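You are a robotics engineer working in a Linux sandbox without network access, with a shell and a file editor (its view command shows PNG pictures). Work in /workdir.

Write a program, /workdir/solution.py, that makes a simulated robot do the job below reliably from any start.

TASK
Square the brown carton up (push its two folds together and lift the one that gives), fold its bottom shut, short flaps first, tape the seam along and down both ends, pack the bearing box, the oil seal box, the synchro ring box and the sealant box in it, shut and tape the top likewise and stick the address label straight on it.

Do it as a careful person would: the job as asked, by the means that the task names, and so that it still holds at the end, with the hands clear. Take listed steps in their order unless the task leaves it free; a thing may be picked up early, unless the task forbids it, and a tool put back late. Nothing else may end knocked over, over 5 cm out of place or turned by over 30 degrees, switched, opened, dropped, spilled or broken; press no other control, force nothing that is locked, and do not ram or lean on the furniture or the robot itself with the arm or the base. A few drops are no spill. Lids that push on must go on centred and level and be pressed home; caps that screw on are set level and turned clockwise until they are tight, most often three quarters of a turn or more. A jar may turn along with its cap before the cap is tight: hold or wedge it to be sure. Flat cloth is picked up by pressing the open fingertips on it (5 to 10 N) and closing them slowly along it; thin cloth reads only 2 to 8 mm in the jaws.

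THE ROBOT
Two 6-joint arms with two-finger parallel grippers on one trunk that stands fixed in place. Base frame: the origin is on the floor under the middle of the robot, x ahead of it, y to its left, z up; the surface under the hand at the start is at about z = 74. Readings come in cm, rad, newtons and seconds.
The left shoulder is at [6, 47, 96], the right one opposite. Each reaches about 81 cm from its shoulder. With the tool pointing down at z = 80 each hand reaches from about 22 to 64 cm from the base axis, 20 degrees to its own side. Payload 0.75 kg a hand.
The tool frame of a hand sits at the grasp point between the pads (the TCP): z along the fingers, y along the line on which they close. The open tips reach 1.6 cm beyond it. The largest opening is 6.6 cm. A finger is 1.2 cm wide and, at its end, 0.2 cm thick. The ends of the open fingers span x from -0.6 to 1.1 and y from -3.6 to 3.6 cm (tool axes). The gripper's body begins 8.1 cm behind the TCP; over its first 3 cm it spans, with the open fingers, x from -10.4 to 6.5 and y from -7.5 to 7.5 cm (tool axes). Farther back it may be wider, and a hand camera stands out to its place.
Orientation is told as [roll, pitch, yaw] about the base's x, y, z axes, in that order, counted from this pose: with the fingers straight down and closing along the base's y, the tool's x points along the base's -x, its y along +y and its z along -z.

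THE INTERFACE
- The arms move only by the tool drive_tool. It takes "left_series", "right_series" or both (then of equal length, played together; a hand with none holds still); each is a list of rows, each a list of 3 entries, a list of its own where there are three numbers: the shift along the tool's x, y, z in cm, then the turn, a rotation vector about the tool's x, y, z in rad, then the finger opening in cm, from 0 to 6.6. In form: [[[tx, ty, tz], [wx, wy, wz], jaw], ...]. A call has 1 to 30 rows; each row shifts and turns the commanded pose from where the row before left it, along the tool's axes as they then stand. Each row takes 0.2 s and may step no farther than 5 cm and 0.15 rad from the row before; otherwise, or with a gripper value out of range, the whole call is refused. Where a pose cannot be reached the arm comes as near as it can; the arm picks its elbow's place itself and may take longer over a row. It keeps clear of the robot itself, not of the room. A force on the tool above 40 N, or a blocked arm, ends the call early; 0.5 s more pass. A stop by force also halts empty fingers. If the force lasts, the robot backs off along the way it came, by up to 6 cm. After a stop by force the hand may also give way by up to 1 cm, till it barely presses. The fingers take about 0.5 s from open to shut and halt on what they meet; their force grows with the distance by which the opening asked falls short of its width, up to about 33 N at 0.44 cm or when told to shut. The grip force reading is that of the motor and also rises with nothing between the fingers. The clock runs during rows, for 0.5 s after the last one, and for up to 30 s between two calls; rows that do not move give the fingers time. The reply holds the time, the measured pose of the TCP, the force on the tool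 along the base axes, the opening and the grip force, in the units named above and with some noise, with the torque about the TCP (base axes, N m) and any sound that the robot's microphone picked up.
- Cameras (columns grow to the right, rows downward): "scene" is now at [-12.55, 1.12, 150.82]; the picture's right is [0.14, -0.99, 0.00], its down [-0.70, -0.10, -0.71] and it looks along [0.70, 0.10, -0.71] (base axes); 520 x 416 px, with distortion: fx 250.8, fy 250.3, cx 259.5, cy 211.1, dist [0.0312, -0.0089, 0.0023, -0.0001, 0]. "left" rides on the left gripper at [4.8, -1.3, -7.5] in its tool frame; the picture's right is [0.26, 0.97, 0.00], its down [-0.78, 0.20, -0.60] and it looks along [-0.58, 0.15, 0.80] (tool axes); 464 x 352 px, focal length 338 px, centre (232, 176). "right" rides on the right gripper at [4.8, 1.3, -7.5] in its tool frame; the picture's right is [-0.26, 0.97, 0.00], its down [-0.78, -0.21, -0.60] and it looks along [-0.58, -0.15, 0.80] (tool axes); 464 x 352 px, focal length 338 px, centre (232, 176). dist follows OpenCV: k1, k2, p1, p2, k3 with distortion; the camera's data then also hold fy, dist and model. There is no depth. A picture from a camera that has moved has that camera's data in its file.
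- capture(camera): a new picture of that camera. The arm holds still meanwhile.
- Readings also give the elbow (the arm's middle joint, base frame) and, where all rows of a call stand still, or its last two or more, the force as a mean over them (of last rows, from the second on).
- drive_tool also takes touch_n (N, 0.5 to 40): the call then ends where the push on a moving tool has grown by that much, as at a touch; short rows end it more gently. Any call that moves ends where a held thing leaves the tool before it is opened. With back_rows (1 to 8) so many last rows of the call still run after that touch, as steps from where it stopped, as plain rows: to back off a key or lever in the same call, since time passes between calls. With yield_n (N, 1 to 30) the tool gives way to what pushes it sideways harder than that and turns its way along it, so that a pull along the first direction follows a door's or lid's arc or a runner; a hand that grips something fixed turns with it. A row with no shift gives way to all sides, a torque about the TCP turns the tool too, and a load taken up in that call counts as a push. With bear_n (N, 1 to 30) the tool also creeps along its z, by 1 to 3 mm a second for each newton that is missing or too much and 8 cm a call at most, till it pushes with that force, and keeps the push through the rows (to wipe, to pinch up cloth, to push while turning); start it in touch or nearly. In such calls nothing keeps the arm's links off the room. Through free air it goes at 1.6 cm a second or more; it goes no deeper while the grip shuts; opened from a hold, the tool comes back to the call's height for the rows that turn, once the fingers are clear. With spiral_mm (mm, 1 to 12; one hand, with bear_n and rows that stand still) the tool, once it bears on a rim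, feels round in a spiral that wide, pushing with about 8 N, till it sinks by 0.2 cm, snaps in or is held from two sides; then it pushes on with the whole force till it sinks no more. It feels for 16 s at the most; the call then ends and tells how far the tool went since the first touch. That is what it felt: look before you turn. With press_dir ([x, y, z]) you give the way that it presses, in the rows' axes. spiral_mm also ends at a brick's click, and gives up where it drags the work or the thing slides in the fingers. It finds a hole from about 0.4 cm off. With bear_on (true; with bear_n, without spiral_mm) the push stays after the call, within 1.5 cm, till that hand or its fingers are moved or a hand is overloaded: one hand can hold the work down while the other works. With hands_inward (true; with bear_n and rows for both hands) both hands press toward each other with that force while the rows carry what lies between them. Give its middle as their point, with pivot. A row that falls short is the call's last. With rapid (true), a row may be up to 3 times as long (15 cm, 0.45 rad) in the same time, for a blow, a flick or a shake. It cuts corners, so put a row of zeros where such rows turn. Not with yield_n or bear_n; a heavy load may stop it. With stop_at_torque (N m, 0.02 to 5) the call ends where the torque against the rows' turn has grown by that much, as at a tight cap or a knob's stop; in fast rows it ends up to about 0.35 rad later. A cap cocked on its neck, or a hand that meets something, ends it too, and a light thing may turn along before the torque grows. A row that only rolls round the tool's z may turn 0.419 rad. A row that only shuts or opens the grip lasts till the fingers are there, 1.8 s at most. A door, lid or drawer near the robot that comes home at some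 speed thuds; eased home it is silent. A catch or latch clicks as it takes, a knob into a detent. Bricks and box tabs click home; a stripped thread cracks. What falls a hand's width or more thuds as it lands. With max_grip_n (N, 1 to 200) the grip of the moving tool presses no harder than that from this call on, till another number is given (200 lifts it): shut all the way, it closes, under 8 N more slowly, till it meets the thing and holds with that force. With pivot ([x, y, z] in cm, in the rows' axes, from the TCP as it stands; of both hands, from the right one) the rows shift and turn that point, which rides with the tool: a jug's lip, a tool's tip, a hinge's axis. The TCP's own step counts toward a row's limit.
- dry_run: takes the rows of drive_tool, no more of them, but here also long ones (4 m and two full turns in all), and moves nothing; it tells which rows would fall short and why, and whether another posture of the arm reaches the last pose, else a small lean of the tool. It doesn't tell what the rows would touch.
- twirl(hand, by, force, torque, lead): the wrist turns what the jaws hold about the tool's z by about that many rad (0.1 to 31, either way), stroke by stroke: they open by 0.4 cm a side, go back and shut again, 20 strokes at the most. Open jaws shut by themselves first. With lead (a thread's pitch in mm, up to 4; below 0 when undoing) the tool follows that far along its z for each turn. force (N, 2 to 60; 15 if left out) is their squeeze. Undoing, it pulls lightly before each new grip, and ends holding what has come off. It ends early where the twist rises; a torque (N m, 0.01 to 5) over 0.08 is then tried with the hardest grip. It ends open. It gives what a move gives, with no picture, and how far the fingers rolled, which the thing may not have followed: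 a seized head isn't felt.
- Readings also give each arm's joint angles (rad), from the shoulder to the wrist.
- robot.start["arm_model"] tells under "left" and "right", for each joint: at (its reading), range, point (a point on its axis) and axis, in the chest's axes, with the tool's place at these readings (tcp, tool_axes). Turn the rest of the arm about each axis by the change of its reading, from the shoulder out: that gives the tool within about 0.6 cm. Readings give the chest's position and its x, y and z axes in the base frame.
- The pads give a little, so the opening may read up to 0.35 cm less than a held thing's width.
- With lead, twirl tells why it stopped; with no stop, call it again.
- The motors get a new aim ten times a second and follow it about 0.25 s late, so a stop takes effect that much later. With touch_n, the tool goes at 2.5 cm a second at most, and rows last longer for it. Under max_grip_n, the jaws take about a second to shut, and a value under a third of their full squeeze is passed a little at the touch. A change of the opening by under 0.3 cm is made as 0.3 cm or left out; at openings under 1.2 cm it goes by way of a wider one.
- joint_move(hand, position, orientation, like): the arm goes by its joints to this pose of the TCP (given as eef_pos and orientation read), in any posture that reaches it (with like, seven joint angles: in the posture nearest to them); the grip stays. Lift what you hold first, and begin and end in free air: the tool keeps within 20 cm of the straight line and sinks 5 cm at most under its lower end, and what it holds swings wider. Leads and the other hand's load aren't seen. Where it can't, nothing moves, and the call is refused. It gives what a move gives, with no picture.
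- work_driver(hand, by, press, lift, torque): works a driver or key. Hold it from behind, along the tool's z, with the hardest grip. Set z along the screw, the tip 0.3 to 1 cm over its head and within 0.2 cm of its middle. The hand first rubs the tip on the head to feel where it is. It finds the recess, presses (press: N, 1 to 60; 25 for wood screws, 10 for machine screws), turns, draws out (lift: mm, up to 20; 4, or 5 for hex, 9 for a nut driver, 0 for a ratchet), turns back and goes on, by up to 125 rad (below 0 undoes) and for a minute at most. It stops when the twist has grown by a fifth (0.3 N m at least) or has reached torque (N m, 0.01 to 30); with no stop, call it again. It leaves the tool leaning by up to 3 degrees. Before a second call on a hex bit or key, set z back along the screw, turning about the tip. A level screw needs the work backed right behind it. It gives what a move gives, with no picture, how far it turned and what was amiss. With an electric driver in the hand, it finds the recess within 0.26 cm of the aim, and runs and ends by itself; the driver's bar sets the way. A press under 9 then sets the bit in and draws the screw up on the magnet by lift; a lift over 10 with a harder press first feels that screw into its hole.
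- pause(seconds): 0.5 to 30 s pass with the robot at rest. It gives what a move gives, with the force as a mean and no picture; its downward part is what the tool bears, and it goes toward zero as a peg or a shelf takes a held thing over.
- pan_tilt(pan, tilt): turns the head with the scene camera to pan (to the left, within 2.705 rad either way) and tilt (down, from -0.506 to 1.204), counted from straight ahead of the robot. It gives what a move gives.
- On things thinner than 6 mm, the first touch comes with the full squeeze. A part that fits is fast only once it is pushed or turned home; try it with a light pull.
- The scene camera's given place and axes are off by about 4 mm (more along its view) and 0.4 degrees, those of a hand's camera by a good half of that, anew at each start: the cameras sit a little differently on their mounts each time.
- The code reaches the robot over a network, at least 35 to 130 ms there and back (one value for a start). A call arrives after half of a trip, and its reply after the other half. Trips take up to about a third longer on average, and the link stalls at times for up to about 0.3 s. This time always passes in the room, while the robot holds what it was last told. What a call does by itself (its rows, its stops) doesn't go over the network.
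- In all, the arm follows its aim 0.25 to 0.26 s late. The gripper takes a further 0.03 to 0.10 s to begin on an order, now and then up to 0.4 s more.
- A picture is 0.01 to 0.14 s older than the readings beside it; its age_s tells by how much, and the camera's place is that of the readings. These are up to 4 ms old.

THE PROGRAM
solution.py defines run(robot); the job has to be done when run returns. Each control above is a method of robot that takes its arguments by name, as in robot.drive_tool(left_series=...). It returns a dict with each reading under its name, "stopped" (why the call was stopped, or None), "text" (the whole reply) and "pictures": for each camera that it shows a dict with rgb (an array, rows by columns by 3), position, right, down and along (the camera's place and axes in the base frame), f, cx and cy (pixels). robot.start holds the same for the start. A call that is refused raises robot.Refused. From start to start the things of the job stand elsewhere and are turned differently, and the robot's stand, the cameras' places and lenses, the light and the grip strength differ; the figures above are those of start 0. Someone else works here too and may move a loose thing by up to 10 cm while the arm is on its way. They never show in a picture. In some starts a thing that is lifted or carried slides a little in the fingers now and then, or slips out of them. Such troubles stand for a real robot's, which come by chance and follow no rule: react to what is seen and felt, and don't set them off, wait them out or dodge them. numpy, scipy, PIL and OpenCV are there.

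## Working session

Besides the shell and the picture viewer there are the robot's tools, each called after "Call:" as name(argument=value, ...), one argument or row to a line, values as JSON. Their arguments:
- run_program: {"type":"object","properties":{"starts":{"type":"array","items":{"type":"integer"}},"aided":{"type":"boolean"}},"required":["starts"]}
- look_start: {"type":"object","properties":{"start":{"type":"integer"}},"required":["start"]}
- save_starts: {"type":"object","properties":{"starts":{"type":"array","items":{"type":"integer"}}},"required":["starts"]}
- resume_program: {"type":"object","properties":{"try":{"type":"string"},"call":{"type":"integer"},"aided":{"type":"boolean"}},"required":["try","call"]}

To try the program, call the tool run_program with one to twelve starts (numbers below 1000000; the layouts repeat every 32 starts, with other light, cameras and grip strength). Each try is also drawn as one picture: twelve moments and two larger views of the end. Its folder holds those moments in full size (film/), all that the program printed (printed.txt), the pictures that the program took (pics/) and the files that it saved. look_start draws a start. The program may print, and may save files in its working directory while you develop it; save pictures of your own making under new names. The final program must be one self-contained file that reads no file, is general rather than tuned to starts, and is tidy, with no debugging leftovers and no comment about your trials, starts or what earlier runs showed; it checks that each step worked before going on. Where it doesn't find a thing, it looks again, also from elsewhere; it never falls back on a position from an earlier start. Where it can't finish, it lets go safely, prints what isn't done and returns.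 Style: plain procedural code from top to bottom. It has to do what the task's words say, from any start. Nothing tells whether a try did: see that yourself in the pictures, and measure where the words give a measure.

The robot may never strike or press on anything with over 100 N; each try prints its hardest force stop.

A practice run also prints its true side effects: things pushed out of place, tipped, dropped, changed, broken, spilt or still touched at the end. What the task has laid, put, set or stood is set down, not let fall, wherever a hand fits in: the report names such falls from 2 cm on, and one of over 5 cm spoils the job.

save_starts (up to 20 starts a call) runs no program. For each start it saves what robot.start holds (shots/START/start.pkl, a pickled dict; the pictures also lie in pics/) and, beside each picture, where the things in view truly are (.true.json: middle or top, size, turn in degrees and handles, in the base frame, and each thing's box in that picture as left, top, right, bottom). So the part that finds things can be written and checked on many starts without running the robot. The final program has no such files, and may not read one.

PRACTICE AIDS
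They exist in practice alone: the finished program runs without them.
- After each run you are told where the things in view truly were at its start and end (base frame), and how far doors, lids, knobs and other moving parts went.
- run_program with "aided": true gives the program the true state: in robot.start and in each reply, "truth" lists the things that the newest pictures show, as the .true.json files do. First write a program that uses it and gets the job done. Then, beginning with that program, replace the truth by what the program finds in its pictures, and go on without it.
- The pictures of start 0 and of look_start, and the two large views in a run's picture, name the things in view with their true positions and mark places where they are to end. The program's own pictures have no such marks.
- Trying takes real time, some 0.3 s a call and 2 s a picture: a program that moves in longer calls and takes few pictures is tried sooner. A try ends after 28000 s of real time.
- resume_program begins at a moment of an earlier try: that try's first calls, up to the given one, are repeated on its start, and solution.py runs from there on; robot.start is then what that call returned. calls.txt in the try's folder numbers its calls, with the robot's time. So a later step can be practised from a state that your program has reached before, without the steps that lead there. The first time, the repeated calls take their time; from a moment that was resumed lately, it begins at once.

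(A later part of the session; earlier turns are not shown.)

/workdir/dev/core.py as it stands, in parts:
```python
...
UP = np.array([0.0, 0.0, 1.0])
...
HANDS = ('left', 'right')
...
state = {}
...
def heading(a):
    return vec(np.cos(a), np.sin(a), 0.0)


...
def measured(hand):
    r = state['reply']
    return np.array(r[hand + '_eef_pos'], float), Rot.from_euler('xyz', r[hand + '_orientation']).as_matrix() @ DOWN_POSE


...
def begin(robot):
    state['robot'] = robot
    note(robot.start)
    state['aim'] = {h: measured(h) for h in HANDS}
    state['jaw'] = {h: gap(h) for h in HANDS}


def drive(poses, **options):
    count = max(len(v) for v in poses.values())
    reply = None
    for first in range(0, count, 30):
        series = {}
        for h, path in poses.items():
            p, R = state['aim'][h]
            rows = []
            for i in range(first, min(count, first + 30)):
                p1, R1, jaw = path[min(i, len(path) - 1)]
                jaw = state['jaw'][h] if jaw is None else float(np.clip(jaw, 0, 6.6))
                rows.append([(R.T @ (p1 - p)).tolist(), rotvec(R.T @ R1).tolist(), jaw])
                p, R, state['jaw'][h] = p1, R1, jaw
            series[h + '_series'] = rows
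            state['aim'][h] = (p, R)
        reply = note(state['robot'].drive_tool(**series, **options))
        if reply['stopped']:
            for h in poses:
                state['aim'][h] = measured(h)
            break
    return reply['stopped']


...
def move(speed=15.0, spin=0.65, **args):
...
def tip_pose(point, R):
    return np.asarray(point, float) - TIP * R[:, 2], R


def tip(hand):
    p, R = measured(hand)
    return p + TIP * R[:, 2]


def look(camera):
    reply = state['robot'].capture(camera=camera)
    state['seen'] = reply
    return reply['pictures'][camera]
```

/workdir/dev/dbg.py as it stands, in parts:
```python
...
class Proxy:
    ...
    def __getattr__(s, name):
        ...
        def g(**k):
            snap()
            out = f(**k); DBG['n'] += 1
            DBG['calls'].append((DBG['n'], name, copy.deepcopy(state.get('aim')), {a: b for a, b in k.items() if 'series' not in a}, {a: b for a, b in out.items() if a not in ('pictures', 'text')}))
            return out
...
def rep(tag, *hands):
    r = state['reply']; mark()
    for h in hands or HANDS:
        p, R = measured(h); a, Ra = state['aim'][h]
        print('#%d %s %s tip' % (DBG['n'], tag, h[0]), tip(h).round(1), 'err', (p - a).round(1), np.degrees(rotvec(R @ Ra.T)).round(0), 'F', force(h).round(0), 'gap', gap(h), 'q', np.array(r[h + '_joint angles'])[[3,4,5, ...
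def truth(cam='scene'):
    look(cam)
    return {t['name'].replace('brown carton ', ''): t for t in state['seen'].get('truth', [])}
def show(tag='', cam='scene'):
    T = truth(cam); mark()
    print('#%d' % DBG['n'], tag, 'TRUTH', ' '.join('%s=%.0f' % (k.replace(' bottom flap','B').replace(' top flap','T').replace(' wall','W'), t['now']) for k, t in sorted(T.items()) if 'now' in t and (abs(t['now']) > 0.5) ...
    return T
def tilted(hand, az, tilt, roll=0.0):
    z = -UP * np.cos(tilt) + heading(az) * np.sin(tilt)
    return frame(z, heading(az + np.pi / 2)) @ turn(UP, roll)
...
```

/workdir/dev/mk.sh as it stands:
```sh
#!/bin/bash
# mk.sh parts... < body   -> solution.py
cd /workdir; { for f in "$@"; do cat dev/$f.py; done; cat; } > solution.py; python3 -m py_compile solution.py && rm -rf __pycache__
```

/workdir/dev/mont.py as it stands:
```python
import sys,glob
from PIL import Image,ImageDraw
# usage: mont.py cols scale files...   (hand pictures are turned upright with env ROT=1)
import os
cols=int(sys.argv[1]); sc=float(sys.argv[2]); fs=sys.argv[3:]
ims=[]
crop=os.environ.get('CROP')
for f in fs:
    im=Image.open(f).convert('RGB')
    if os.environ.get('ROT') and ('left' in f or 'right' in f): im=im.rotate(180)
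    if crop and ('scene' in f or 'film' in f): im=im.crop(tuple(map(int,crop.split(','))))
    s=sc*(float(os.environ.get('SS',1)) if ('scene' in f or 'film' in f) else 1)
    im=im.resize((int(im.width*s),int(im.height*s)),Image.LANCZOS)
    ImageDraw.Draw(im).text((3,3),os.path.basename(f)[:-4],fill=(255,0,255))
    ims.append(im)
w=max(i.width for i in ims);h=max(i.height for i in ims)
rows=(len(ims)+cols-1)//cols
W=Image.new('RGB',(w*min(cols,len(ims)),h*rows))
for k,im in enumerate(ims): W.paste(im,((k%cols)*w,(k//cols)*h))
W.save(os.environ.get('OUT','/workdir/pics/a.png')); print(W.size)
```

View /workdir/pics/a.png

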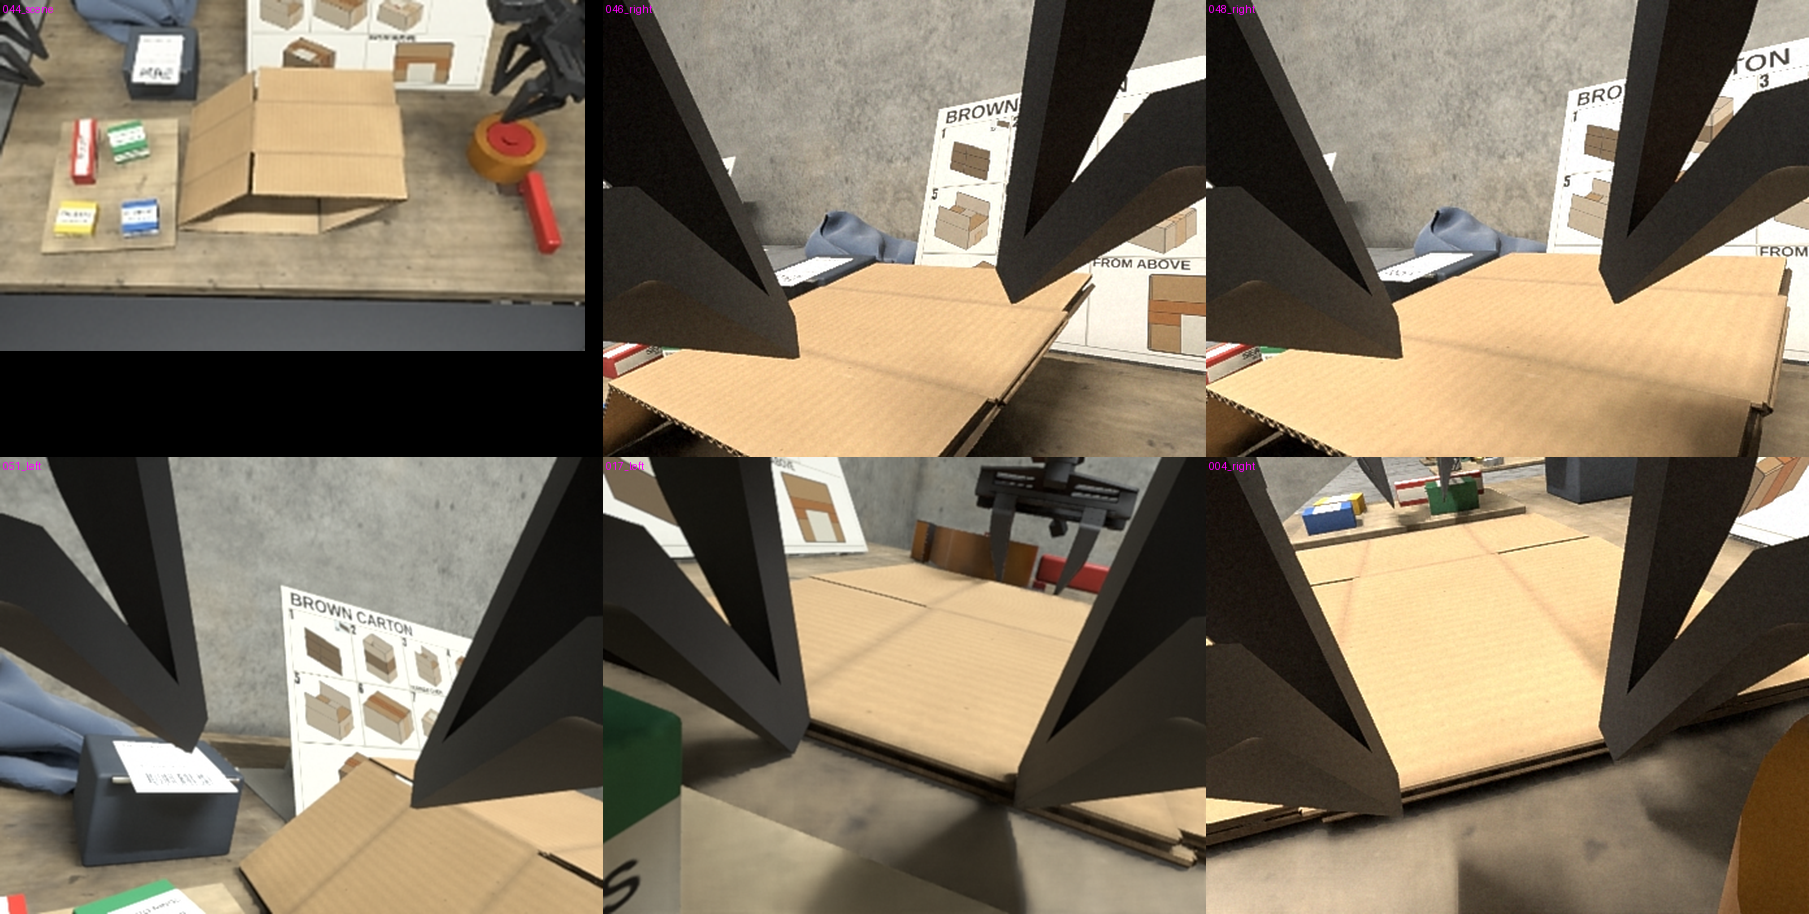

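```bash
cd /workdir; dev/mk.sh core dbg <<'EOF'
FROM=(7,38)
def main(robot):
    # front wall y from -9.3 to 12.7, x=45.9
    RR=tilted('right',np.pi/2,0.7)
    # flap test: back bottom flap at z=84.2, hinge x=40.7, y -20.6..1.4
    R=tilted('right',0.6,0.5)
    move(right=[tip_pose([35,-6,92],R)+(0,),tip_pose([35,-6,85],R)])
    for a in (30,60,90,110):
        t=np.radians(a)
        move(right=tip_pose([40.7-5.5*np.cos(t)-0.5*np.sin(t),-6,84.2-5.5*np.sin(t)+0.5*np.cos(t)],tilted('right',0.3,min(0.9,0.5+t/3))),speed=5); rep('f%d'%a,'right'); show()
    move(right=[tip_pose([33,-6,79],tilted('right',0.3,0.8)),tip_pose([28,-6,84],R),tip_pose([30,-15,95],R)],speed=6); show('released')
    state['robot'].pause(seconds=20); show('20s')
EOF
```

```text
(no output)
```

Call:
resume_program(
  try="007_start15",
  call=38,
  aided=true,
)

```text
start 15: the program ran to its end; ended at 89 s after 13 calls; force stops 0; side effects: none; picture: runs/008_start15/film.png
truly, at the start (base frame, cm): brown carton middle [42.5, -2.5, 74.2], turned -90.0 degrees; bearing box middle [33.5, 17.7, 76.0], turned -86.0 degrees; brown carton inside top [38.0, -2.5, 81.8], turned -90.0 degrees; oil seal box middle [33.8, 27.3, 75.9], turned -95.0 degrees; synchro ring box middle [47.5, 17.7, 76.4], turned -93.0 degrees; sealant box middle [47.0, 27.3, 76.3], turned 2.0 degrees; address label middle [63.4, 18.0, 81.5], turned -90.0 degrees; order board middle [42.0, 22.5, 74.4], turned -90.0 degrees; brown carton left bottom flap middle [34.0, 1.0, 74.8], turned to 0.0 degrees (shut 90.0, open 0.0); brown carton front bottom flap middle [33.6, -2.5, 74.2], turned to 0.0 degrees (shut 90.0, open 0.0); brown carton back bottom flap middle [33.6, -17.5, 75.1], turned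 to 0.0 degrees (shut 90.0, open 0.0); brown carton left wall middle [42.5, 1.0, 74.8], turned to 2.0 degrees (shut 90.0, open 0.0); brown carton back wall middle [42.5, -17.5, 75.1], turned to 178.0 degrees (shut 90.0, open 0.0); brown carton left top flap middle [51.0, 1.0, 74.8], turned to 0.0 degrees (shut 90.0, open 0.0); label feeder middle [66.0, 18.0, 77.7], turned -90.0 degrees; brown carton front top flap middle [51.4, -2.5, 74.2], turned to 0.0 degrees (shut 90.0, open 0.0)
truly, at the end (base frame, cm): brown carton middle [47.2, 2.4, 74.2], turned -89.0 degrees; bearing box middle [34.3, 18.4, 76.0], turned -82.0 degrees; brown carton inside top [42.8, 2.4, 81.8], turned -89.0 degrees; oil seal box middle [34.0, 28.0, 75.9], turned -91.0 degrees; synchro ring box middle [49.2, 22.2, 76.4], turned -71.0 degrees; sealant box middle [47.1, 28.9, 76.3], turned 6.0 degrees; address label middle [63.4, 18.0, 81.5], turned -90.0 degrees; brown carton back bottom flap middle [38.5, -12.0, 78.7], turned to 1.2 degrees (shut 90.0, open 0.0); brown carton right bottom flap middle [39.0, -15.9, 76.3], turned to -0.4 degrees (shut 90.0, open 0.0); order board middle [42.5, 23.8, 74.4], turned -86.0 degrees; brown carton back wall middle [47.4, -11.9, 78.8], turned to 163.6 degrees (shut 90.0, open 0.0); brown carton front bottom flap middle [38.4, 2.3, 74.2], turned to 0.3 degrees (shut 90.0, open 0.0); brown carton left bottom flap middle [38.7, 6.2, 76.6], turned to 0.5 degrees (shut 90.0, open 0.0); brown carton left wall middle [47.2, 6.3, 76.7], turned to 16.4 degrees (shut 90.0, open 0.0); label feeder middle [66.0, 18.0, 77.7], turned -90.0 degrees; brown carton back top flap middle [56.3, -11.8, 78.8], turned to 0.0 degrees (shut 90.0, open 0.0)
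truly, parts that move: brown carton left bottom flap turns from 90 (shut) to 0 (open) degrees: 0 at the start, 0 to 0.9 on the way, 0.5 at the end; brown carton front bottom flap turns from 90 (shut) to 0 (open) degrees: 0 at the start, 0 to 0.4 on the way, 0.3 at the end; brown carton back bottom flap turns from 90 (shut) to 0 (open) degrees: 0 at the start, 0 to 1.9 on the way, 1.2 at the end; brown carton left wall turns from 90 (shut) to 0 (open) degrees: 2 at the start, 2 to 100.8 on the way, 16.4 at the end; brown carton back wall turns from 90 (shut) to 0 (open) degrees: 178 at the start, 79.2 to 178 on the way, 163.6 at the end; brown carton left top flap turns from 90 (shut) to 0 (open) degrees: 0 at the start, 0 to 0 on the way, 0 at the end; brown carton front top flap turns from 90 (shut) to 0 (open) degrees: 0 at the start, 0 to 0 on the way, 0 at the end; brown carton right wall turns from 90 (shut) to 0 (open) degrees: 100.8 at the start, 14 to 100.8 on the way, 16.4 at the end
#40 f30 r tip [35.8 -5.8 82.3] err [0.1 0.2 0.4] [ 1. -0. -0.] F [ 0. -1.  3.] gap 0.0 q [ 1.9 -1.1  0.6  1.7] 
#41  TRUTH backB=2 backW=151 leftB=1 leftW=29 rightW=29 [([41.8, 2.1, 81.8], -92.0, None), ([46.2, 2.0, 74.2], -92.0, 0)]
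#42 f60 r tip [37.5 -5.7 80.3] err [0.  0.3 0.6] [ 0. -0.  0.] F [1. 2. 2.] gap 0.0 q [ 1.9 -1.5  0.6  2.2] 
#43  TRUTH backB=2 backW=160 leftB=1 leftW=20 rightW=20 [([42.3, 2.4, 81.8], -90.0, None), ([46.7, 2.4, 74.2], -90.0, 0)]
#44 f90 r tip [39.9 -6.1 78.7] err [-0.3 -0.1  0. ] [-0.  0.  0.] F [-3. -7.  4.] gap 0.0 q [ 1.9 -1.7  0.6  2.3] 
#45  TRUTH backB=1 backW=166 leftB=1 leftW=14 rightW=14 [([42.3, 2.4, 81.8], -90.0, None), ([46.7, 2.4, 74.2], -90.0, 0)]
#46 f110 r tip [41.8 -6.1 79. ] err [-0.3 -0.1  0.1] [-0. -0.  0.] F [-4. -6.  5.] gap 0.0 q [ 1.8 -1.7  0.6  2.3] 
#47  TRUTH backB=1 backW=165 leftB=1 leftW=15 rightW=15 [([42.8, 2.4, 81.8], -89.0, None), ([47.3, 2.4, 74.2], -89.0, 0)]
#49 released TRUTH backB=1 backW=164 leftW=16 rightW=16 [([42.8, 2.4, 81.8], -89.0, None), ([47.2, 2.4, 74.2], -89.0, 0)]
#51 20s TRUTH backB=1 backW=164 leftW=16 rightW=16 [([42.8, 2.4, 81.8], -89.0, None), ([47.2, 2.4, 74.2], -89.0, 0)]
```

```bash
cd /workdir; dev/mk.sh core dbg <<'EOF'
FROM=(8,51)
def main(robot):
    RL=tilted('left',-0.3,0.85)
    RR=tilted('right',np.pi/2,0.6)
    move(left=[tip_pose([31,3,88],RL)+(0,),tip_pose([32,1,75.5],RL),tip_pose([36,1,75.3],RL),tip_pose([36,1,73],RL)],right=[tip_pose([47,-27,95],RR)+(5,),tip_pose([47,-27,77.5],RR)],speed=8); rep('pin'); show()
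    def arc(a,r=13.0):
        t=np.radians(a); return tip_pose([47,-8.6-r*np.cos(t)-0.5*np.sin(t),74.4+r*np.sin(t)-0.5*np.cos(t)],RR)
    move(right=[arc(15,16),arc(15),arc(30),arc(45),arc(60)],speed=6); rep('60','right'); show()
    move(right=[arc(45),arc(30)],speed=4); show('back')
    move(right=[arc(45),arc(60),arc(75),arc(90)],speed=6); rep('90','right'); show()
    move(right=[arc(75),arc(60),arc(45),arc(30)],speed=4); show('back')
    move(right=[arc(45),arc(60),arc(75),arc(90),arc(105),arc(115)],speed=6); rep('115'); show()
    move(right=[arc(105),arc(90),arc(75),arc(60),arc(45),arc(30)],speed=4); show('back')
EOF
```

```text
(no output)
```

Call:
resume_program(
  try="008_start15",
  call=51,
  aided=true,
)

```text
start 15: the program ran to its end; ended at 122 s after 15 calls; force stops 0; side effects: sp carton left bottom is still touched; picture: runs/009_start15/film.png
truly, at the start (base frame, cm): brown carton middle [42.5, -2.5, 74.2], turned -90.0 degrees; bearing box middle [33.5, 17.7, 76.0], turned -86.0 degrees; brown carton inside top [38.0, -2.5, 81.8], turned -90.0 degrees; oil seal box middle [33.8, 27.3, 75.9], turned -95.0 degrees; synchro ring box middle [47.5, 17.7, 76.4], turned -93.0 degrees; sealant box middle [47.0, 27.3, 76.3], turned 2.0 degrees; address label middle [63.4, 18.0, 81.5], turned -90.0 degrees; order board middle [42.0, 22.5, 74.4], turned -90.0 degrees; brown carton left bottom flap middle [34.0, 1.0, 74.8], turned to 0.0 degrees (shut 90.0, open 0.0); brown carton front bottom flap middle [33.6, -2.5, 74.2], turned to 0.0 degrees (shut 90.0, open 0.0); brown carton back bottom flap middle [33.6, -17.5, 75.1], turned to 0.0 degrees (shut 90.0, open 0.0); brown carton left wall middle [42.5, 1.0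, 74.8], turned to 2.0 degrees (shut 90.0, open 0.0); brown carton back wall middle [42.5, -17.5, 75.1], turned to 178.0 degrees (shut 90.0, open 0.0); brown carton left top flap middle [51.0, 1.0, 74.8], turned to 0.0 degrees (shut 90.0, open 0.0); label feeder middle [66.0, 18.0, 77.7], turned -90.0 degrees; brown carton front top flap middle [51.4, -2.5, 74.2], turned to 0.0 degrees (shut 90.0, open 0.0)
truly, at the end (base frame, cm): brown carton middle [47.2, 2.4, 74.2], turned -89.0 degrees; brown carton inside top [42.8, 2.4, 81.8], turned -89.0 degrees; oil seal box middle [34.0, 28.0, 75.9], turned -91.0 degrees; synchro ring box middle [49.2, 22.2, 76.4], turned -71.0 degrees; sealant box middle [47.1, 28.9, 76.3], turned 6.0 degrees; address label middle [63.4, 18.0, 81.5], turned -90.0 degrees; brown carton left bottom flap middle [38.7, 5.9, 74.8], turned to 0.2 degrees (shut 90.0, open 0.0); brown carton front bottom flap middle [38.4, 2.3, 74.2], turned to 0.1 degrees (shut 90.0, open 0.0); brown carton left wall middle [47.2, 6.0, 74.8], turned to 2.0 degrees (shut 90.0, open 0.0); brown carton back wall middle [47.4, -12.5, 75.1], turned to 178.0 degrees (shut 90.0, open 0.0); brown carton right top flap middle [56.0, -16.0, 74.4], turned to -0.0 degrees (shut 90.0, open 0.0); brown carton back bottom flap middle [38.5, -12.7, 75.1], turned to 0.4 degrees (shut 90.0, open 0.0); brown carton back top flap middle [56.3, -12.4, 75.1], turned to 0.0 degrees (shut 90.0, open 0.0); brown carton left top flap middle [55.7, 6.1, 74.8], turned to 0.0 degrees (shut 90.0, open 0.0); brown carton front top flap middle [56.1, 2.5, 74.2], turned to 0.2 degrees (shut 90.0, open 0.0); order board middle [42.5, 23.8, 74.4], turned -86.0 degrees
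truly, parts that move: brown carton left bottom flap turns from 90 (shut) to 0 (open) degrees: 0 at the start, 0 to 0.9 on the way, 0.2 at the end; brown carton front bottom flap turns from 90 (shut) to 0 (open) degrees: 0 at the start, -0.1 to 0.4 on the way, 0.1 at the end; brown carton back bottom flap turns from 90 (shut) to 0 (open) degrees: 0 at the start, 0 to 1.9 on the way, 0.4 at the end; brown carton left wall turns from 90 (shut) to 0 (open) degrees: 2 at the start, 2 to 40.9 on the way, 2 at the end; brown carton back wall turns from 90 (shut) to 0 (open) degrees: 178 at the start, 139.1 to 178 on the way, 178 at the end; brown carton left top flap turns from 90 (shut) to 0 (open) degrees: 0 at the start, 0 to 0 on the way, 0 at the end; brown carton front top flap turns from 90 (shut) to 0 (open) degrees: 0 at the start, 0 to 0.2 on the way, 0.2 at the end; brown carton right bottom flap turns from 90 (shut) to 0 (open) degrees: -0 at the start, -0.4 to -0 on the way, -0 at the end
#53 pin l tip [40.7  3.5 75.8] err [4.6 2.5 2.7] [-2. -4.  2.] F [-3.  5. 22.] gap 0.0 q [ 1.7 -1.7  0.7  2.4] 
#53 pin r tip [ 47.1 -26.7  77.9] err [0.1 0.3 0.4] [ 0. -0.  0.] F [ 0. -0.  3.] gap 5.0 q [ 1.8  0.9  0.8 -2. ] 
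#54  TRUTH backW=178 leftW=2 rightW=2 [([42.8, 2.4, 81.8], -89.0, None), ([47.2, 2.4, 74.2], -89.0, 0), ([44.9, -40.4, 76.9], 0.0, 0)]
#55 60 r tip [ 46.4 -15.7  84. ] err [-0.6 -0.2 -1.4] [-1.  1. -0.] F [-1. -0. -6.] gap 5.0 q [ 1.6  0.7  0.9 -1.6] 
#56  TRUTH backW=178 leftW=2 rightW=2 [([42.8, 2.4, 81.8], -89.0, None), ([47.2, 2.4, 74.2], -89.0, 0)]
#58 back TRUTH backW=178 leftW=2 rightW=2 [([42.8, 2.4, 81.8], -89.0, None), ([47.2, 2.4, 74.2], -89.0, 0)]
#59 90 r tip [46.6 -9.1 87.4] err [-0.4 -0.   0. ] [-0.  0.  0.] F [-11.  -6.  -0.] gap 5.0 q [ 1.5  0.7  0.9 -1.4] 
#60  TRUTH backW=178 leftW=2 rightW=2 [([42.8, 2.4, 81.8], -89.0, None), ([47.2, 2.4, 74.2], -89.0, 0)]
#62 back TRUTH backW=178 leftW=2 rightW=2 [([42.8, 2.4, 81.8], -89.0, None), ([47.2, 2.4, 74.2], -89.0, 0)]
#63 115 l tip [40.8  3.5 75.8] err [4.7 2.5 2.7] [-2. -5.  1.] F [-1.  1. 20.] gap 0.0 q [ 1.7 -1.7  0.7  2.4] 
#63 115 r tip [46.5 -3.5 86.2] err [-0.4  0.  -0.2] [-0.  0.  0.] F [-10.  -8.   1.] gap 5.0 q [ 1.3  0.6  0.9 -1.2] 
#64  TRUTH backW=178 leftW=2 rightW=2 [([42.8, 2.4, 81.8], -89.0, None), ([47.2, 2.4, 74.2], -89.0, 0)]
#66 back TRUTH backW=178 leftW=2 rightW=2 [([42.8, 2.4, 81.8], -89.0, None), ([47.2, 2.4, 74.2], -89.0, 0)]
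```

```bash
cd /workdir; R=$(ls -d runs/* | tail -1); P=$R/pics; CROP=150,110,400,260 SS=1.6 ROT=1 python3 dev/mont.py 4 1 $(ls $P/*.png | tail -n 7)
```

```text
(1600, 480)
```

View /workdir/pics/a.png

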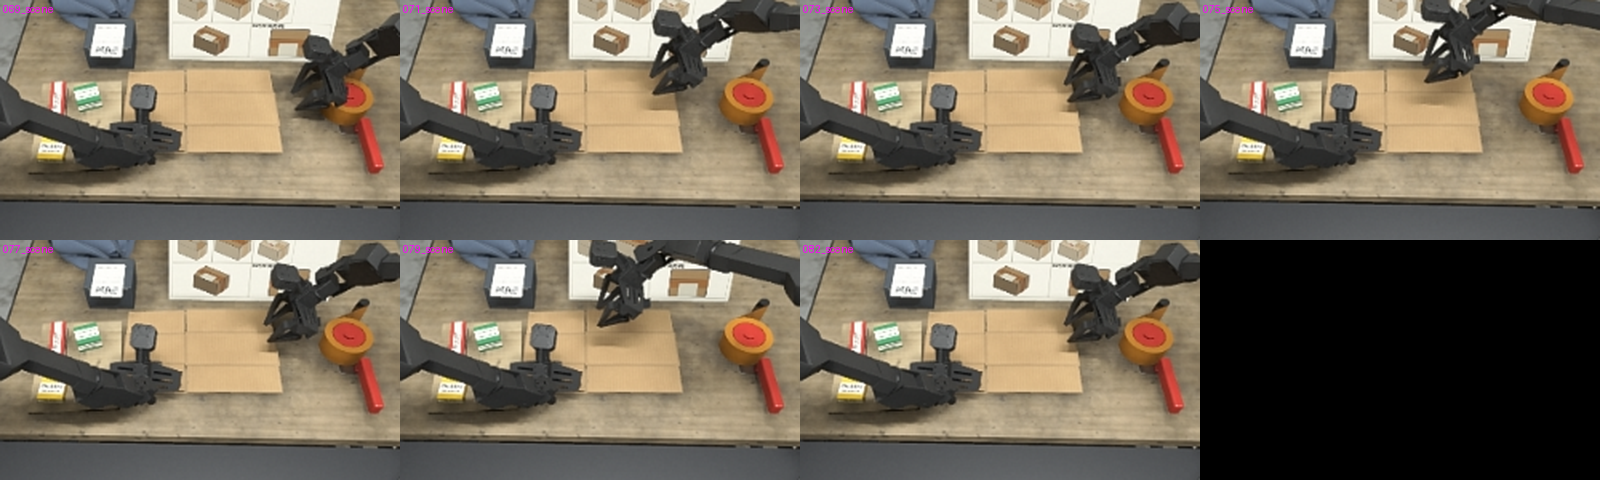

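```bash
cd /workdir; python3 - <<'EOF'
s=open('dev/core.py').read()
s=s.replace("""            for h in poses:
                state['aim'][h] = measured(h)""","""            state['aim'] = {h: measured(h) for h in HANDS}""")
open('dev/core.py','w').write(s)
EOF
dev/mk.sh core dbg <<'EOF'
def main(robot):
    T=truth()
    for tl,tr,mode in [(17,46,0),(30,46,0),(17,20,0),(40,45,1),(40,45,2),(40,45,3)]:
        I=T['inside']; a=np.radians(I['yaw']); u=heading(a); v=heading(a+np.pi/2)
        c=np.array(I['top'])+4.5*v; c[2]=74
        A=c-11*u; C=c+26*u
        roll=np.pi/2 if mode else 0
        RL=tilted('left',a,np.radians(tl),roll); RR=tilted('right',a+np.pi,np.radians(tr),-roll)
        jl,jr={0:(0,0),1:(0,0.85),2:(0,0.5),3:(0.3,1.2)}[mode]
        def P(dl,dr,z): return dict(left=tip_pose(A-dl*u+UP*z,RL)+(jl,),right=tip_pose(C+dr*u+UP*z,RR)+(jr,))
        move(**P(2,2.5,12)); move(**P(2,2.5,2)); move(**P(2,2.5,-0.3),speed=5); move(**P(2,2.5,0.1),speed=5); rep('down')
        move(**P(0,0.3,0.1),speed=3); look('left'); look('right')
        d0=(tip('right')-tip('left'))@u
        for k in range(1,10):
            st=move(**P(-0.5*k,0.3-0.5*k,0.1),speed=3)
            d=(tip('right')-tip('left'))@u
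            if d<d0-1.5 or st: break
        print('CASE',tl,tr,mode,'k',k,'d0 %.1f d %.1f'%(d0,d)); rep('end'); T=show()
        move(**P(2,3,1),speed=5); move(**P(2,3,15))
        T=truth()
        if T['left wall']['now']>2.5:
            R=tilted('right',1.0,0.5); p=np.array(T['back wall']['centre'])
            move(right=[tip_pose([p[0],p[1],93],R)+(0,),tip_pose(p+[0,0,1],R),tip_pose(c+24*u+UP*0.5,R),tip_pose(c+24*u+UP*15,R),tip_pose(C+3*u+UP*15,R)],speed=8)
            T=show('flat?')
EOF
```

```text
(no output)
```

Call:
run_program(
  starts=[8],
  aided=true,
)

```text
start 8: the program ran to its end; ended at 66 s after 78 calls; force stops 4, the hardest at 43 N; side effects: none; picture: runs/010_start8/film.png
truly, at the start (base frame, cm): bearing box middle [42.8, 17.0, 76.0], turned -85.0 degrees; brown carton inside top [39.2, -4.4, 81.8], turned -99.0 degrees; oil seal box middle [42.8, 26.6, 75.9], turned -94.0 degrees; synchro ring box middle [56.8, 17.4, 76.4], turned -92.0 degrees; sealant box middle [56.0, 26.9, 76.3], turned 3.0 degrees; address label middle [69.5, 18.5, 81.5], turned -91.0 degrees; brown carton left bottom flap middle [35.7, -0.3, 74.8], turned to 0.0 degrees (shut 90.0, open 0.0); brown carton front bottom flap middle [34.8, -3.7, 74.2], turned to 0.0 degrees (shut 90.0, open 0.0); brown carton left wall middle [44.1, -1.6, 74.8], turned to 2.0 degrees (shut 90.0, open 0.0); brown carton back bottom flap middle [32.6, -18.5, 75.1], turned to 0.0 degrees (shut 90.0, open 0.0); brown carton back wall middle [41.3, -19.9, 75.1], turned to 178.0 degrees (shut 90.0, open 0.0); brown carton left top flap middle [52.5, -2.9, 74.8], turned to 0.0 degrees (shut 90.0, open 0.0); brown carton front top flap middle [52.4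, -6.4, 74.2], turned to 0.0 degrees (shut 90.0, open 0.0); order board middle [51.2, 22.0, 74.4], turned -89.0 degrees; brown carton back top flap middle [50.1, -21.2, 75.1], turned to 0.0 degrees (shut 90.0, open 0.0); label feeder middle [72.1, 18.4, 77.7], turned -91.0 degrees
truly, at the end (base frame, cm): brown carton middle [43.8, -5.6, 74.2], turned -99.0 degrees; bearing box middle [42.8, 17.0, 76.0], turned -85.0 degrees; brown carton inside top [39.4, -4.9, 81.8], turned -99.0 degrees; oil seal box middle [42.8, 26.6, 75.9], turned -94.0 degrees; synchro ring box middle [56.8, 17.4, 76.4], turned -92.0 degrees; sealant box middle [56.0, 26.9, 76.3], turned 3.0 degrees; address label middle [69.5, 18.5, 81.5], turned -91.0 degrees; red tape gun middle [48.6, -39.6, 76.9], turned -2.0 degrees; brown carton left wall middle [44.3, -2.1, 74.8], turned to 2.0 degrees (shut 90.0, open 0.0); brown carton left top flap middle [52.7, -3.4, 74.8], turned to 0.0 degrees (shut 90.0, open 0.0); brown carton left bottom flap middle [35.9, -0.8, 74.8], turned to 0.0 degrees (shut 90.0, open 0.0); order board middle [51.2, 22.0, 74.4], turned -89.0 degrees; brown carton front top flap middle [52.5, -7.0, 74.2], turned to 0.0 degrees (shut 90.0, open 0.0); brown carton back wall middle [41.4, -20.4, 75.1], turned to 178.0 degrees (shut 90.0, open 0.0); brown carton back top flap middle [50.2, -21.8, 75.1], turned to 0.1 degrees (shut 90.0, open 0.0); brown carton front bottom flap middle [35.0, -4.2, 74.2], turned to 0.0 degrees (shut 90.0, open 0.0)
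truly, parts that move: brown carton left bottom flap turns from 90 (shut) to 0 (open) degrees: 0 at the start, 0 to 0 on the way, 0 at the end; brown carton front bottom flap turns from 90 (shut) to 0 (open) degrees: 0 at the start, 0 to 0 on the way, 0 at the end; brown carton left wall turns from 90 (shut) to 0 (open) degrees: 2 at the start, 2 to 2 on the way, 2 at the end; brown carton back bottom flap turns from 90 (shut) to 0 (open) degrees: 0 at the start, 0 to 0 on the way, 0 at the end; brown carton back wall turns from 90 (shut) to 0 (open) degrees: 178 at the start, 178 to 178 on the way, 178 at the end; brown carton left top flap turns from 90 (shut) to 0 (open) degrees: 0 at the start, 0 to 0 on the way, 0 at the end; brown carton front top flap turns from 90 (shut) to 0 (open) degrees: 0 at the start, 0 to 0 on the way, 0 at the end; brown carton back top flap turns from 90 (shut) to 0 (open) degrees: 0 at the start, 0 to 0.1 on the way, 0.1 at the end
17 20 0 k 1 d0 39.5 d 39.4
#35 end l tip [45.8  5.3 74.4] err [0. 0. 0.] [0. 0. 0.] F [ 6. -6. -2.] gap 0.0 q [ 1.1  0.3  0.9 -1.2] stopped in row 1 (right hand): the force on the tool passed its limit at 40 N (the readings are from
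#35 end r tip [ 39.7 -33.6  74.3] err [0. 0. 0.] [0. 0. 0.] F [ 0. -1.  5.] gap 0.0 q [ 2.2  0.7  0.5 -1.8] stopped in row 1 (right hand): the force on the tool passed its limit at 40 N (the readings are from
#36  TRUTH backW=178 leftW=2 [([39.4, -4.9, 81.8], -99.0, None), ([43.8, -5.6, 74.2], -99.0, 0), ([48.6, -39.6, 76.9], -2.0, 0)]
#43 down l tip [45.3  7.7 83.9] err [-0.7  0.3  9.9] [ 7. 12. 25.] F [-5.  2.  1.] gap 0.0 q [ 1.5  0.7  0.8 -2.6] 
#43 down r tip [ 39.1 -33.8  86.2] err [-0.3  0.1 12.3] [ -5.  19. -27.] F [-3. -0. -1.] gap 0.81 q [ 2.3  0.9  0.8 -3. ] 
CASE 40 45 1 k 2 d0 38.4 d 36.5
#48 end l tip [45.8  4.9 83.5] err [0.3 0.5 9.5] [ 7. 12. 24.] F [-9.  6.  1.] gap 0.0 q [ 1.4  0.7  0.8 -2.6] 
#48 end r tip [ 40.6 -31.2  85.6] err [ 0.6 -0.4 11.7] [ -5.  18. -27.] F [-7. -0.  2.] gap 0.81 q [ 2.2  0.9  0.7 -3. ] 
#49  TRUTH backW=178 leftW=2 rightW=2 [([39.4, -4.9, 81.8], -99.0, None), ([43.8, -5.6, 74.2], -99.0, 0), ([48.6, -39.6, 76.9], -2.0, 0)]
#56 down l tip [45.3  7.7 83.8] err [-0.7  0.3  9.8] [ 7. 12. 25.] F [-6.  3.  0.] gap 0.0 q [ 1.5  0.7  0.8 -2.6] 
#56 down r tip [ 39.3 -33.7  86.3] err [-0.2  0.3 12.3] [ -5.  18. -27.] F [-3. -2. -0.] gap 0.53 q [ 2.3  0.9  0.8 -3. ] 
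CASE 40 45 2 k 2 d0 38.3 d 36.5
#61 end l tip [45.9  4.9 83.4] err [0.4 0.5 9.4] [ 7. 12. 25.] F [-8.  7.  1.] gap 0.0 q [ 1.4  0.7  0.8 -2.6] 
#61 end r tip [ 40.6 -31.2  85.6] err [ 0.6 -0.4 11.6] [ -5.  18. -26.] F [-8. -1.  2.] gap 0.53 q [ 2.2  0.9  0.7 -3. ] 
#62  TRUTH backW=178 leftW=2 rightW=2 [([39.4, -4.9, 81.8], -99.0, None), ([43.8, -5.6, 74.2], -99.0, 0), ([48.6, -39.6, 76.9], -2.0, 0)]
#69 down l tip [45.3  7.6 83.8] err [-0.7  0.2  9.8] [ 7. 12. 25.] F [-3.  3.  1.] gap 0.2 q [ 1.5  0.7  0.8 -2.6] 
#69 down r tip [ 39.2 -33.6  86.2] err [-0.3  0.3 12.3] [ -5.  18. -27.] F [-2.  0. -1.] gap 1.23 q [ 2.3  0.9  0.8 -3. ] 
CASE 40 45 3 k 2 d0 38.1 d 36.4
#74 end l tip [45.9  4.8 83.4] err [0.3 0.4 9.4] [ 7. 12. 25.] F [-9.  6.  0.] gap 0.2 q [ 1.4  0.7  0.8 -2.5] 
#74 end r tip [ 40.6 -31.2  85.6] err [ 0.6 -0.4 11.7] [ -6.  18. -27.] F [-7. -2.  2.] gap 1.23 q [ 2.2  0.9  0.7 -3. ] 
#75  TRUTH backW=178 leftW=2 rightW=2 [([39.4, -4.9, 81.8], -99.0, None), ([43.8, -5.6, 74.2], -99.0, 0), ([48.6, -39.6, 76.9], -2.0, 0)]
```

```bash
cd /workdir; R=$(ls -d runs/* | tail -1); P=$R/pics; cut -c1-130 $R/printed.txt | head -22; ROT=1 python3 dev/mont.py 4 1 $(ls $P/*_left.png $P/*_right.png | grep -v /000_ | sort)
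```

```text
#5 down l tip [45.9  7.8 74.2] err [0.2 0.  0.1] [ 0. -0.  0.] F [ 0. -1. -1.] gap 0.0 q [ 1.2  0.3  0.9 -1.2] 
#5 down r tip [ 40.  -32.5  75.8] err [0.8 0.7 1.7] [ 1. -4.  2.] F [-8.  3. 31.] gap 0.03 q [ 2.2  1.4  0.8 -2.7] 
CASE 17 46 0 k 1 d0 40.4 d 37.4
#9 end l tip [45.5  5.6 74.3] err [0.2 0.3 0.2] [-0. -0.  1.] F [-9.  9.  3.] gap 0.0 q [ 1.2  0.3  0.9 -1.2] 
#9 end r tip [ 40.9 -31.5  75.8] err [ 1.2 -0.9  1.7] [ 1. -4. -0.] F [-10.  -8.  33.] gap 0.0 q [ 2.2  1.4  0.8 -2.7] 
#10  TRUTH backW=178 leftW=2 [([39.2, -4.5, 81.8], -99.0, None), ([43.6, -5.2, 74.2], -99.0, 0), ([49.2, -38.2, 77.3], -8.0, 6)]
#17 down l tip [45.7  7.7 74.3] err [0.  0.1 0.2] [-0. -0. -0.] F [-3.  4.  2.] gap 0.0 q [ 1.4  0.7  0.8 -1.6] 
#17 down r tip [ 40.1 -33.2  75.7] err [0.9 0.1 1.6] [ 1. -4.  2.] F [-10.  -2.  32.] gap 0.0 q [ 2.2  1.4  0.8 -2.8] 
CASE 30 46 0 k 3 d0 38.1 d 36.2
#23 end l tip [46.   5.  74.5] err [0.9 0.8 0.4] [-0. -1.  1.] F [-11.  12.   7.] gap 0.0 q [ 1.3  0.6  0.8 -1.5] 
#23 end r tip [ 41.3 -30.8  75.7] err [ 1.5 -1.2  1.6] [ 1. -3. -1.] F [-9. -8. 29.] gap 0.03 q [ 2.2  1.5  0.8 -2.7] 
#24  TRUTH backW=178 leftW=2 [([39.5, -4.8, 81.8], -99.0, None), ([43.9, -5.5, 74.2], -99.0, 0), ([50.2, -38.1, 77.3], -11.0, 6)]
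#31 down l tip [46.1  7.5 74.3] err [0.3 0.1 0.2] [-0. -0. -0.] F [-5.  4.  1.] gap 0.0 q [ 1.2  0.3  0.9 -1.2] 
#31 down r tip [ 39.5 -33.6  74.3] err [ 0.1 -0.1  0.2] [ 0.  0. -1.] F [-3. -0.  8.] gap 0.0 q [ 2.2  0.7  0.5 -1.9] 
CASE 17 20 0 k 1 d0 39.5 d 39.4
#35 end l tip [45.8  5.3 74.4] err [0. 0. 0.] [0. 0. 0.] F [ 6. -6. -2.] gap 0.0 q [ 1.1  0.3  0.9 -1.2] stopped in row 1 (right h
#35 end r tip [ 39.7 -33.6  74.3] err [0. 0. 0.] [0. 0. 0.] F [ 0. -1.  5.] gap 0.0 q [ 2.2  0.7  0.5 -1.8] stopped in row 1 (righ
#36  TRUTH backW=178 leftW=2 [([39.4, -4.9, 81.8], -99.0, None), ([43.8, -5.6, 74.2], -99.0, 0), ([48.6, -39.6, 76.9], -2.0, 0)]
#43 down l tip [45.3  7.7 83.9] err [-0.7  0.3  9.9] [ 7. 12. 25.] F [-5.  2.  1.] gap 0.0 q [ 1.5  0.7  0.8 -2.6] 
#43 down r tip [ 39.1 -33.8  86.2] err [-0.3  0.1 12.3] [ -5.  19. -27.] F [-3. -0. -1.] gap 0.81 q [ 2.3  0.9  0.8 -3. ] 
CASE 40 45 1 k 2 d0 38.4 d 36.5
#48 end l tip [45.8  4.9 83.5] err [0.3 0.5 9.5] [ 7. 12. 24.] F [-9.  6.  1.] gap 0.0 q [ 1.4  0.7  0.8 -2.6] 
(1856, 1056)
```

View /workdir/pics/a.png

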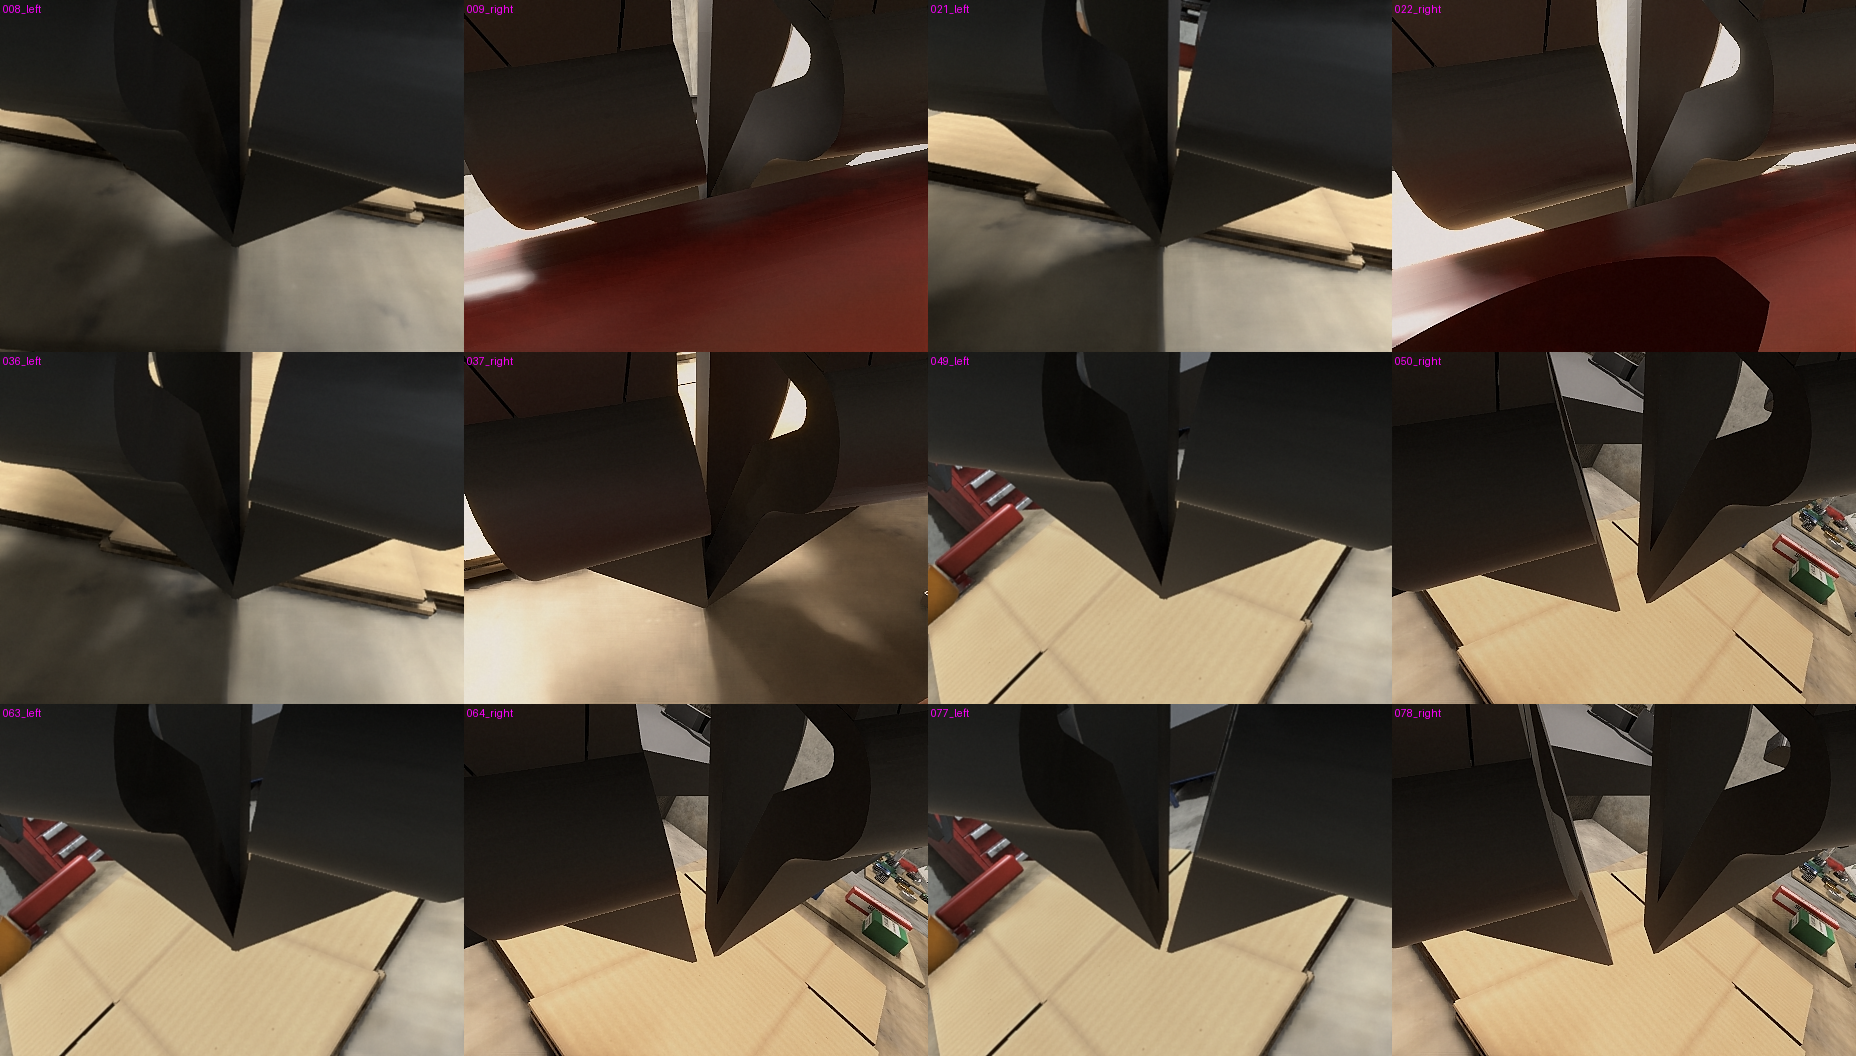

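```bash
cd /workdir; sed -i "s/if a not in ('pictures', 'text')/if a != 'pictures'/" dev/dbg.py; dev/mk.sh core dbg <<'EOF'
FROM=(6,6)
def main(robot):
    for n in (20,25,30,30):
        hold={h:[state['aim'][h]+(None,)]*10 for h in HANDS}
        try:
            drive(hold,bear_n=n,hands_inward=True)
        except Exception as e: print('EXC',e)
        rep('bear%d'%n); print([l for l in state['reply']['text'].split('\n') if not l.startswith(('left_','right_','chest','head','clock','left j','right j'))]); T=show()
        if T['left wall']['now']>10: break
EOF
```

```text
(no output)
```

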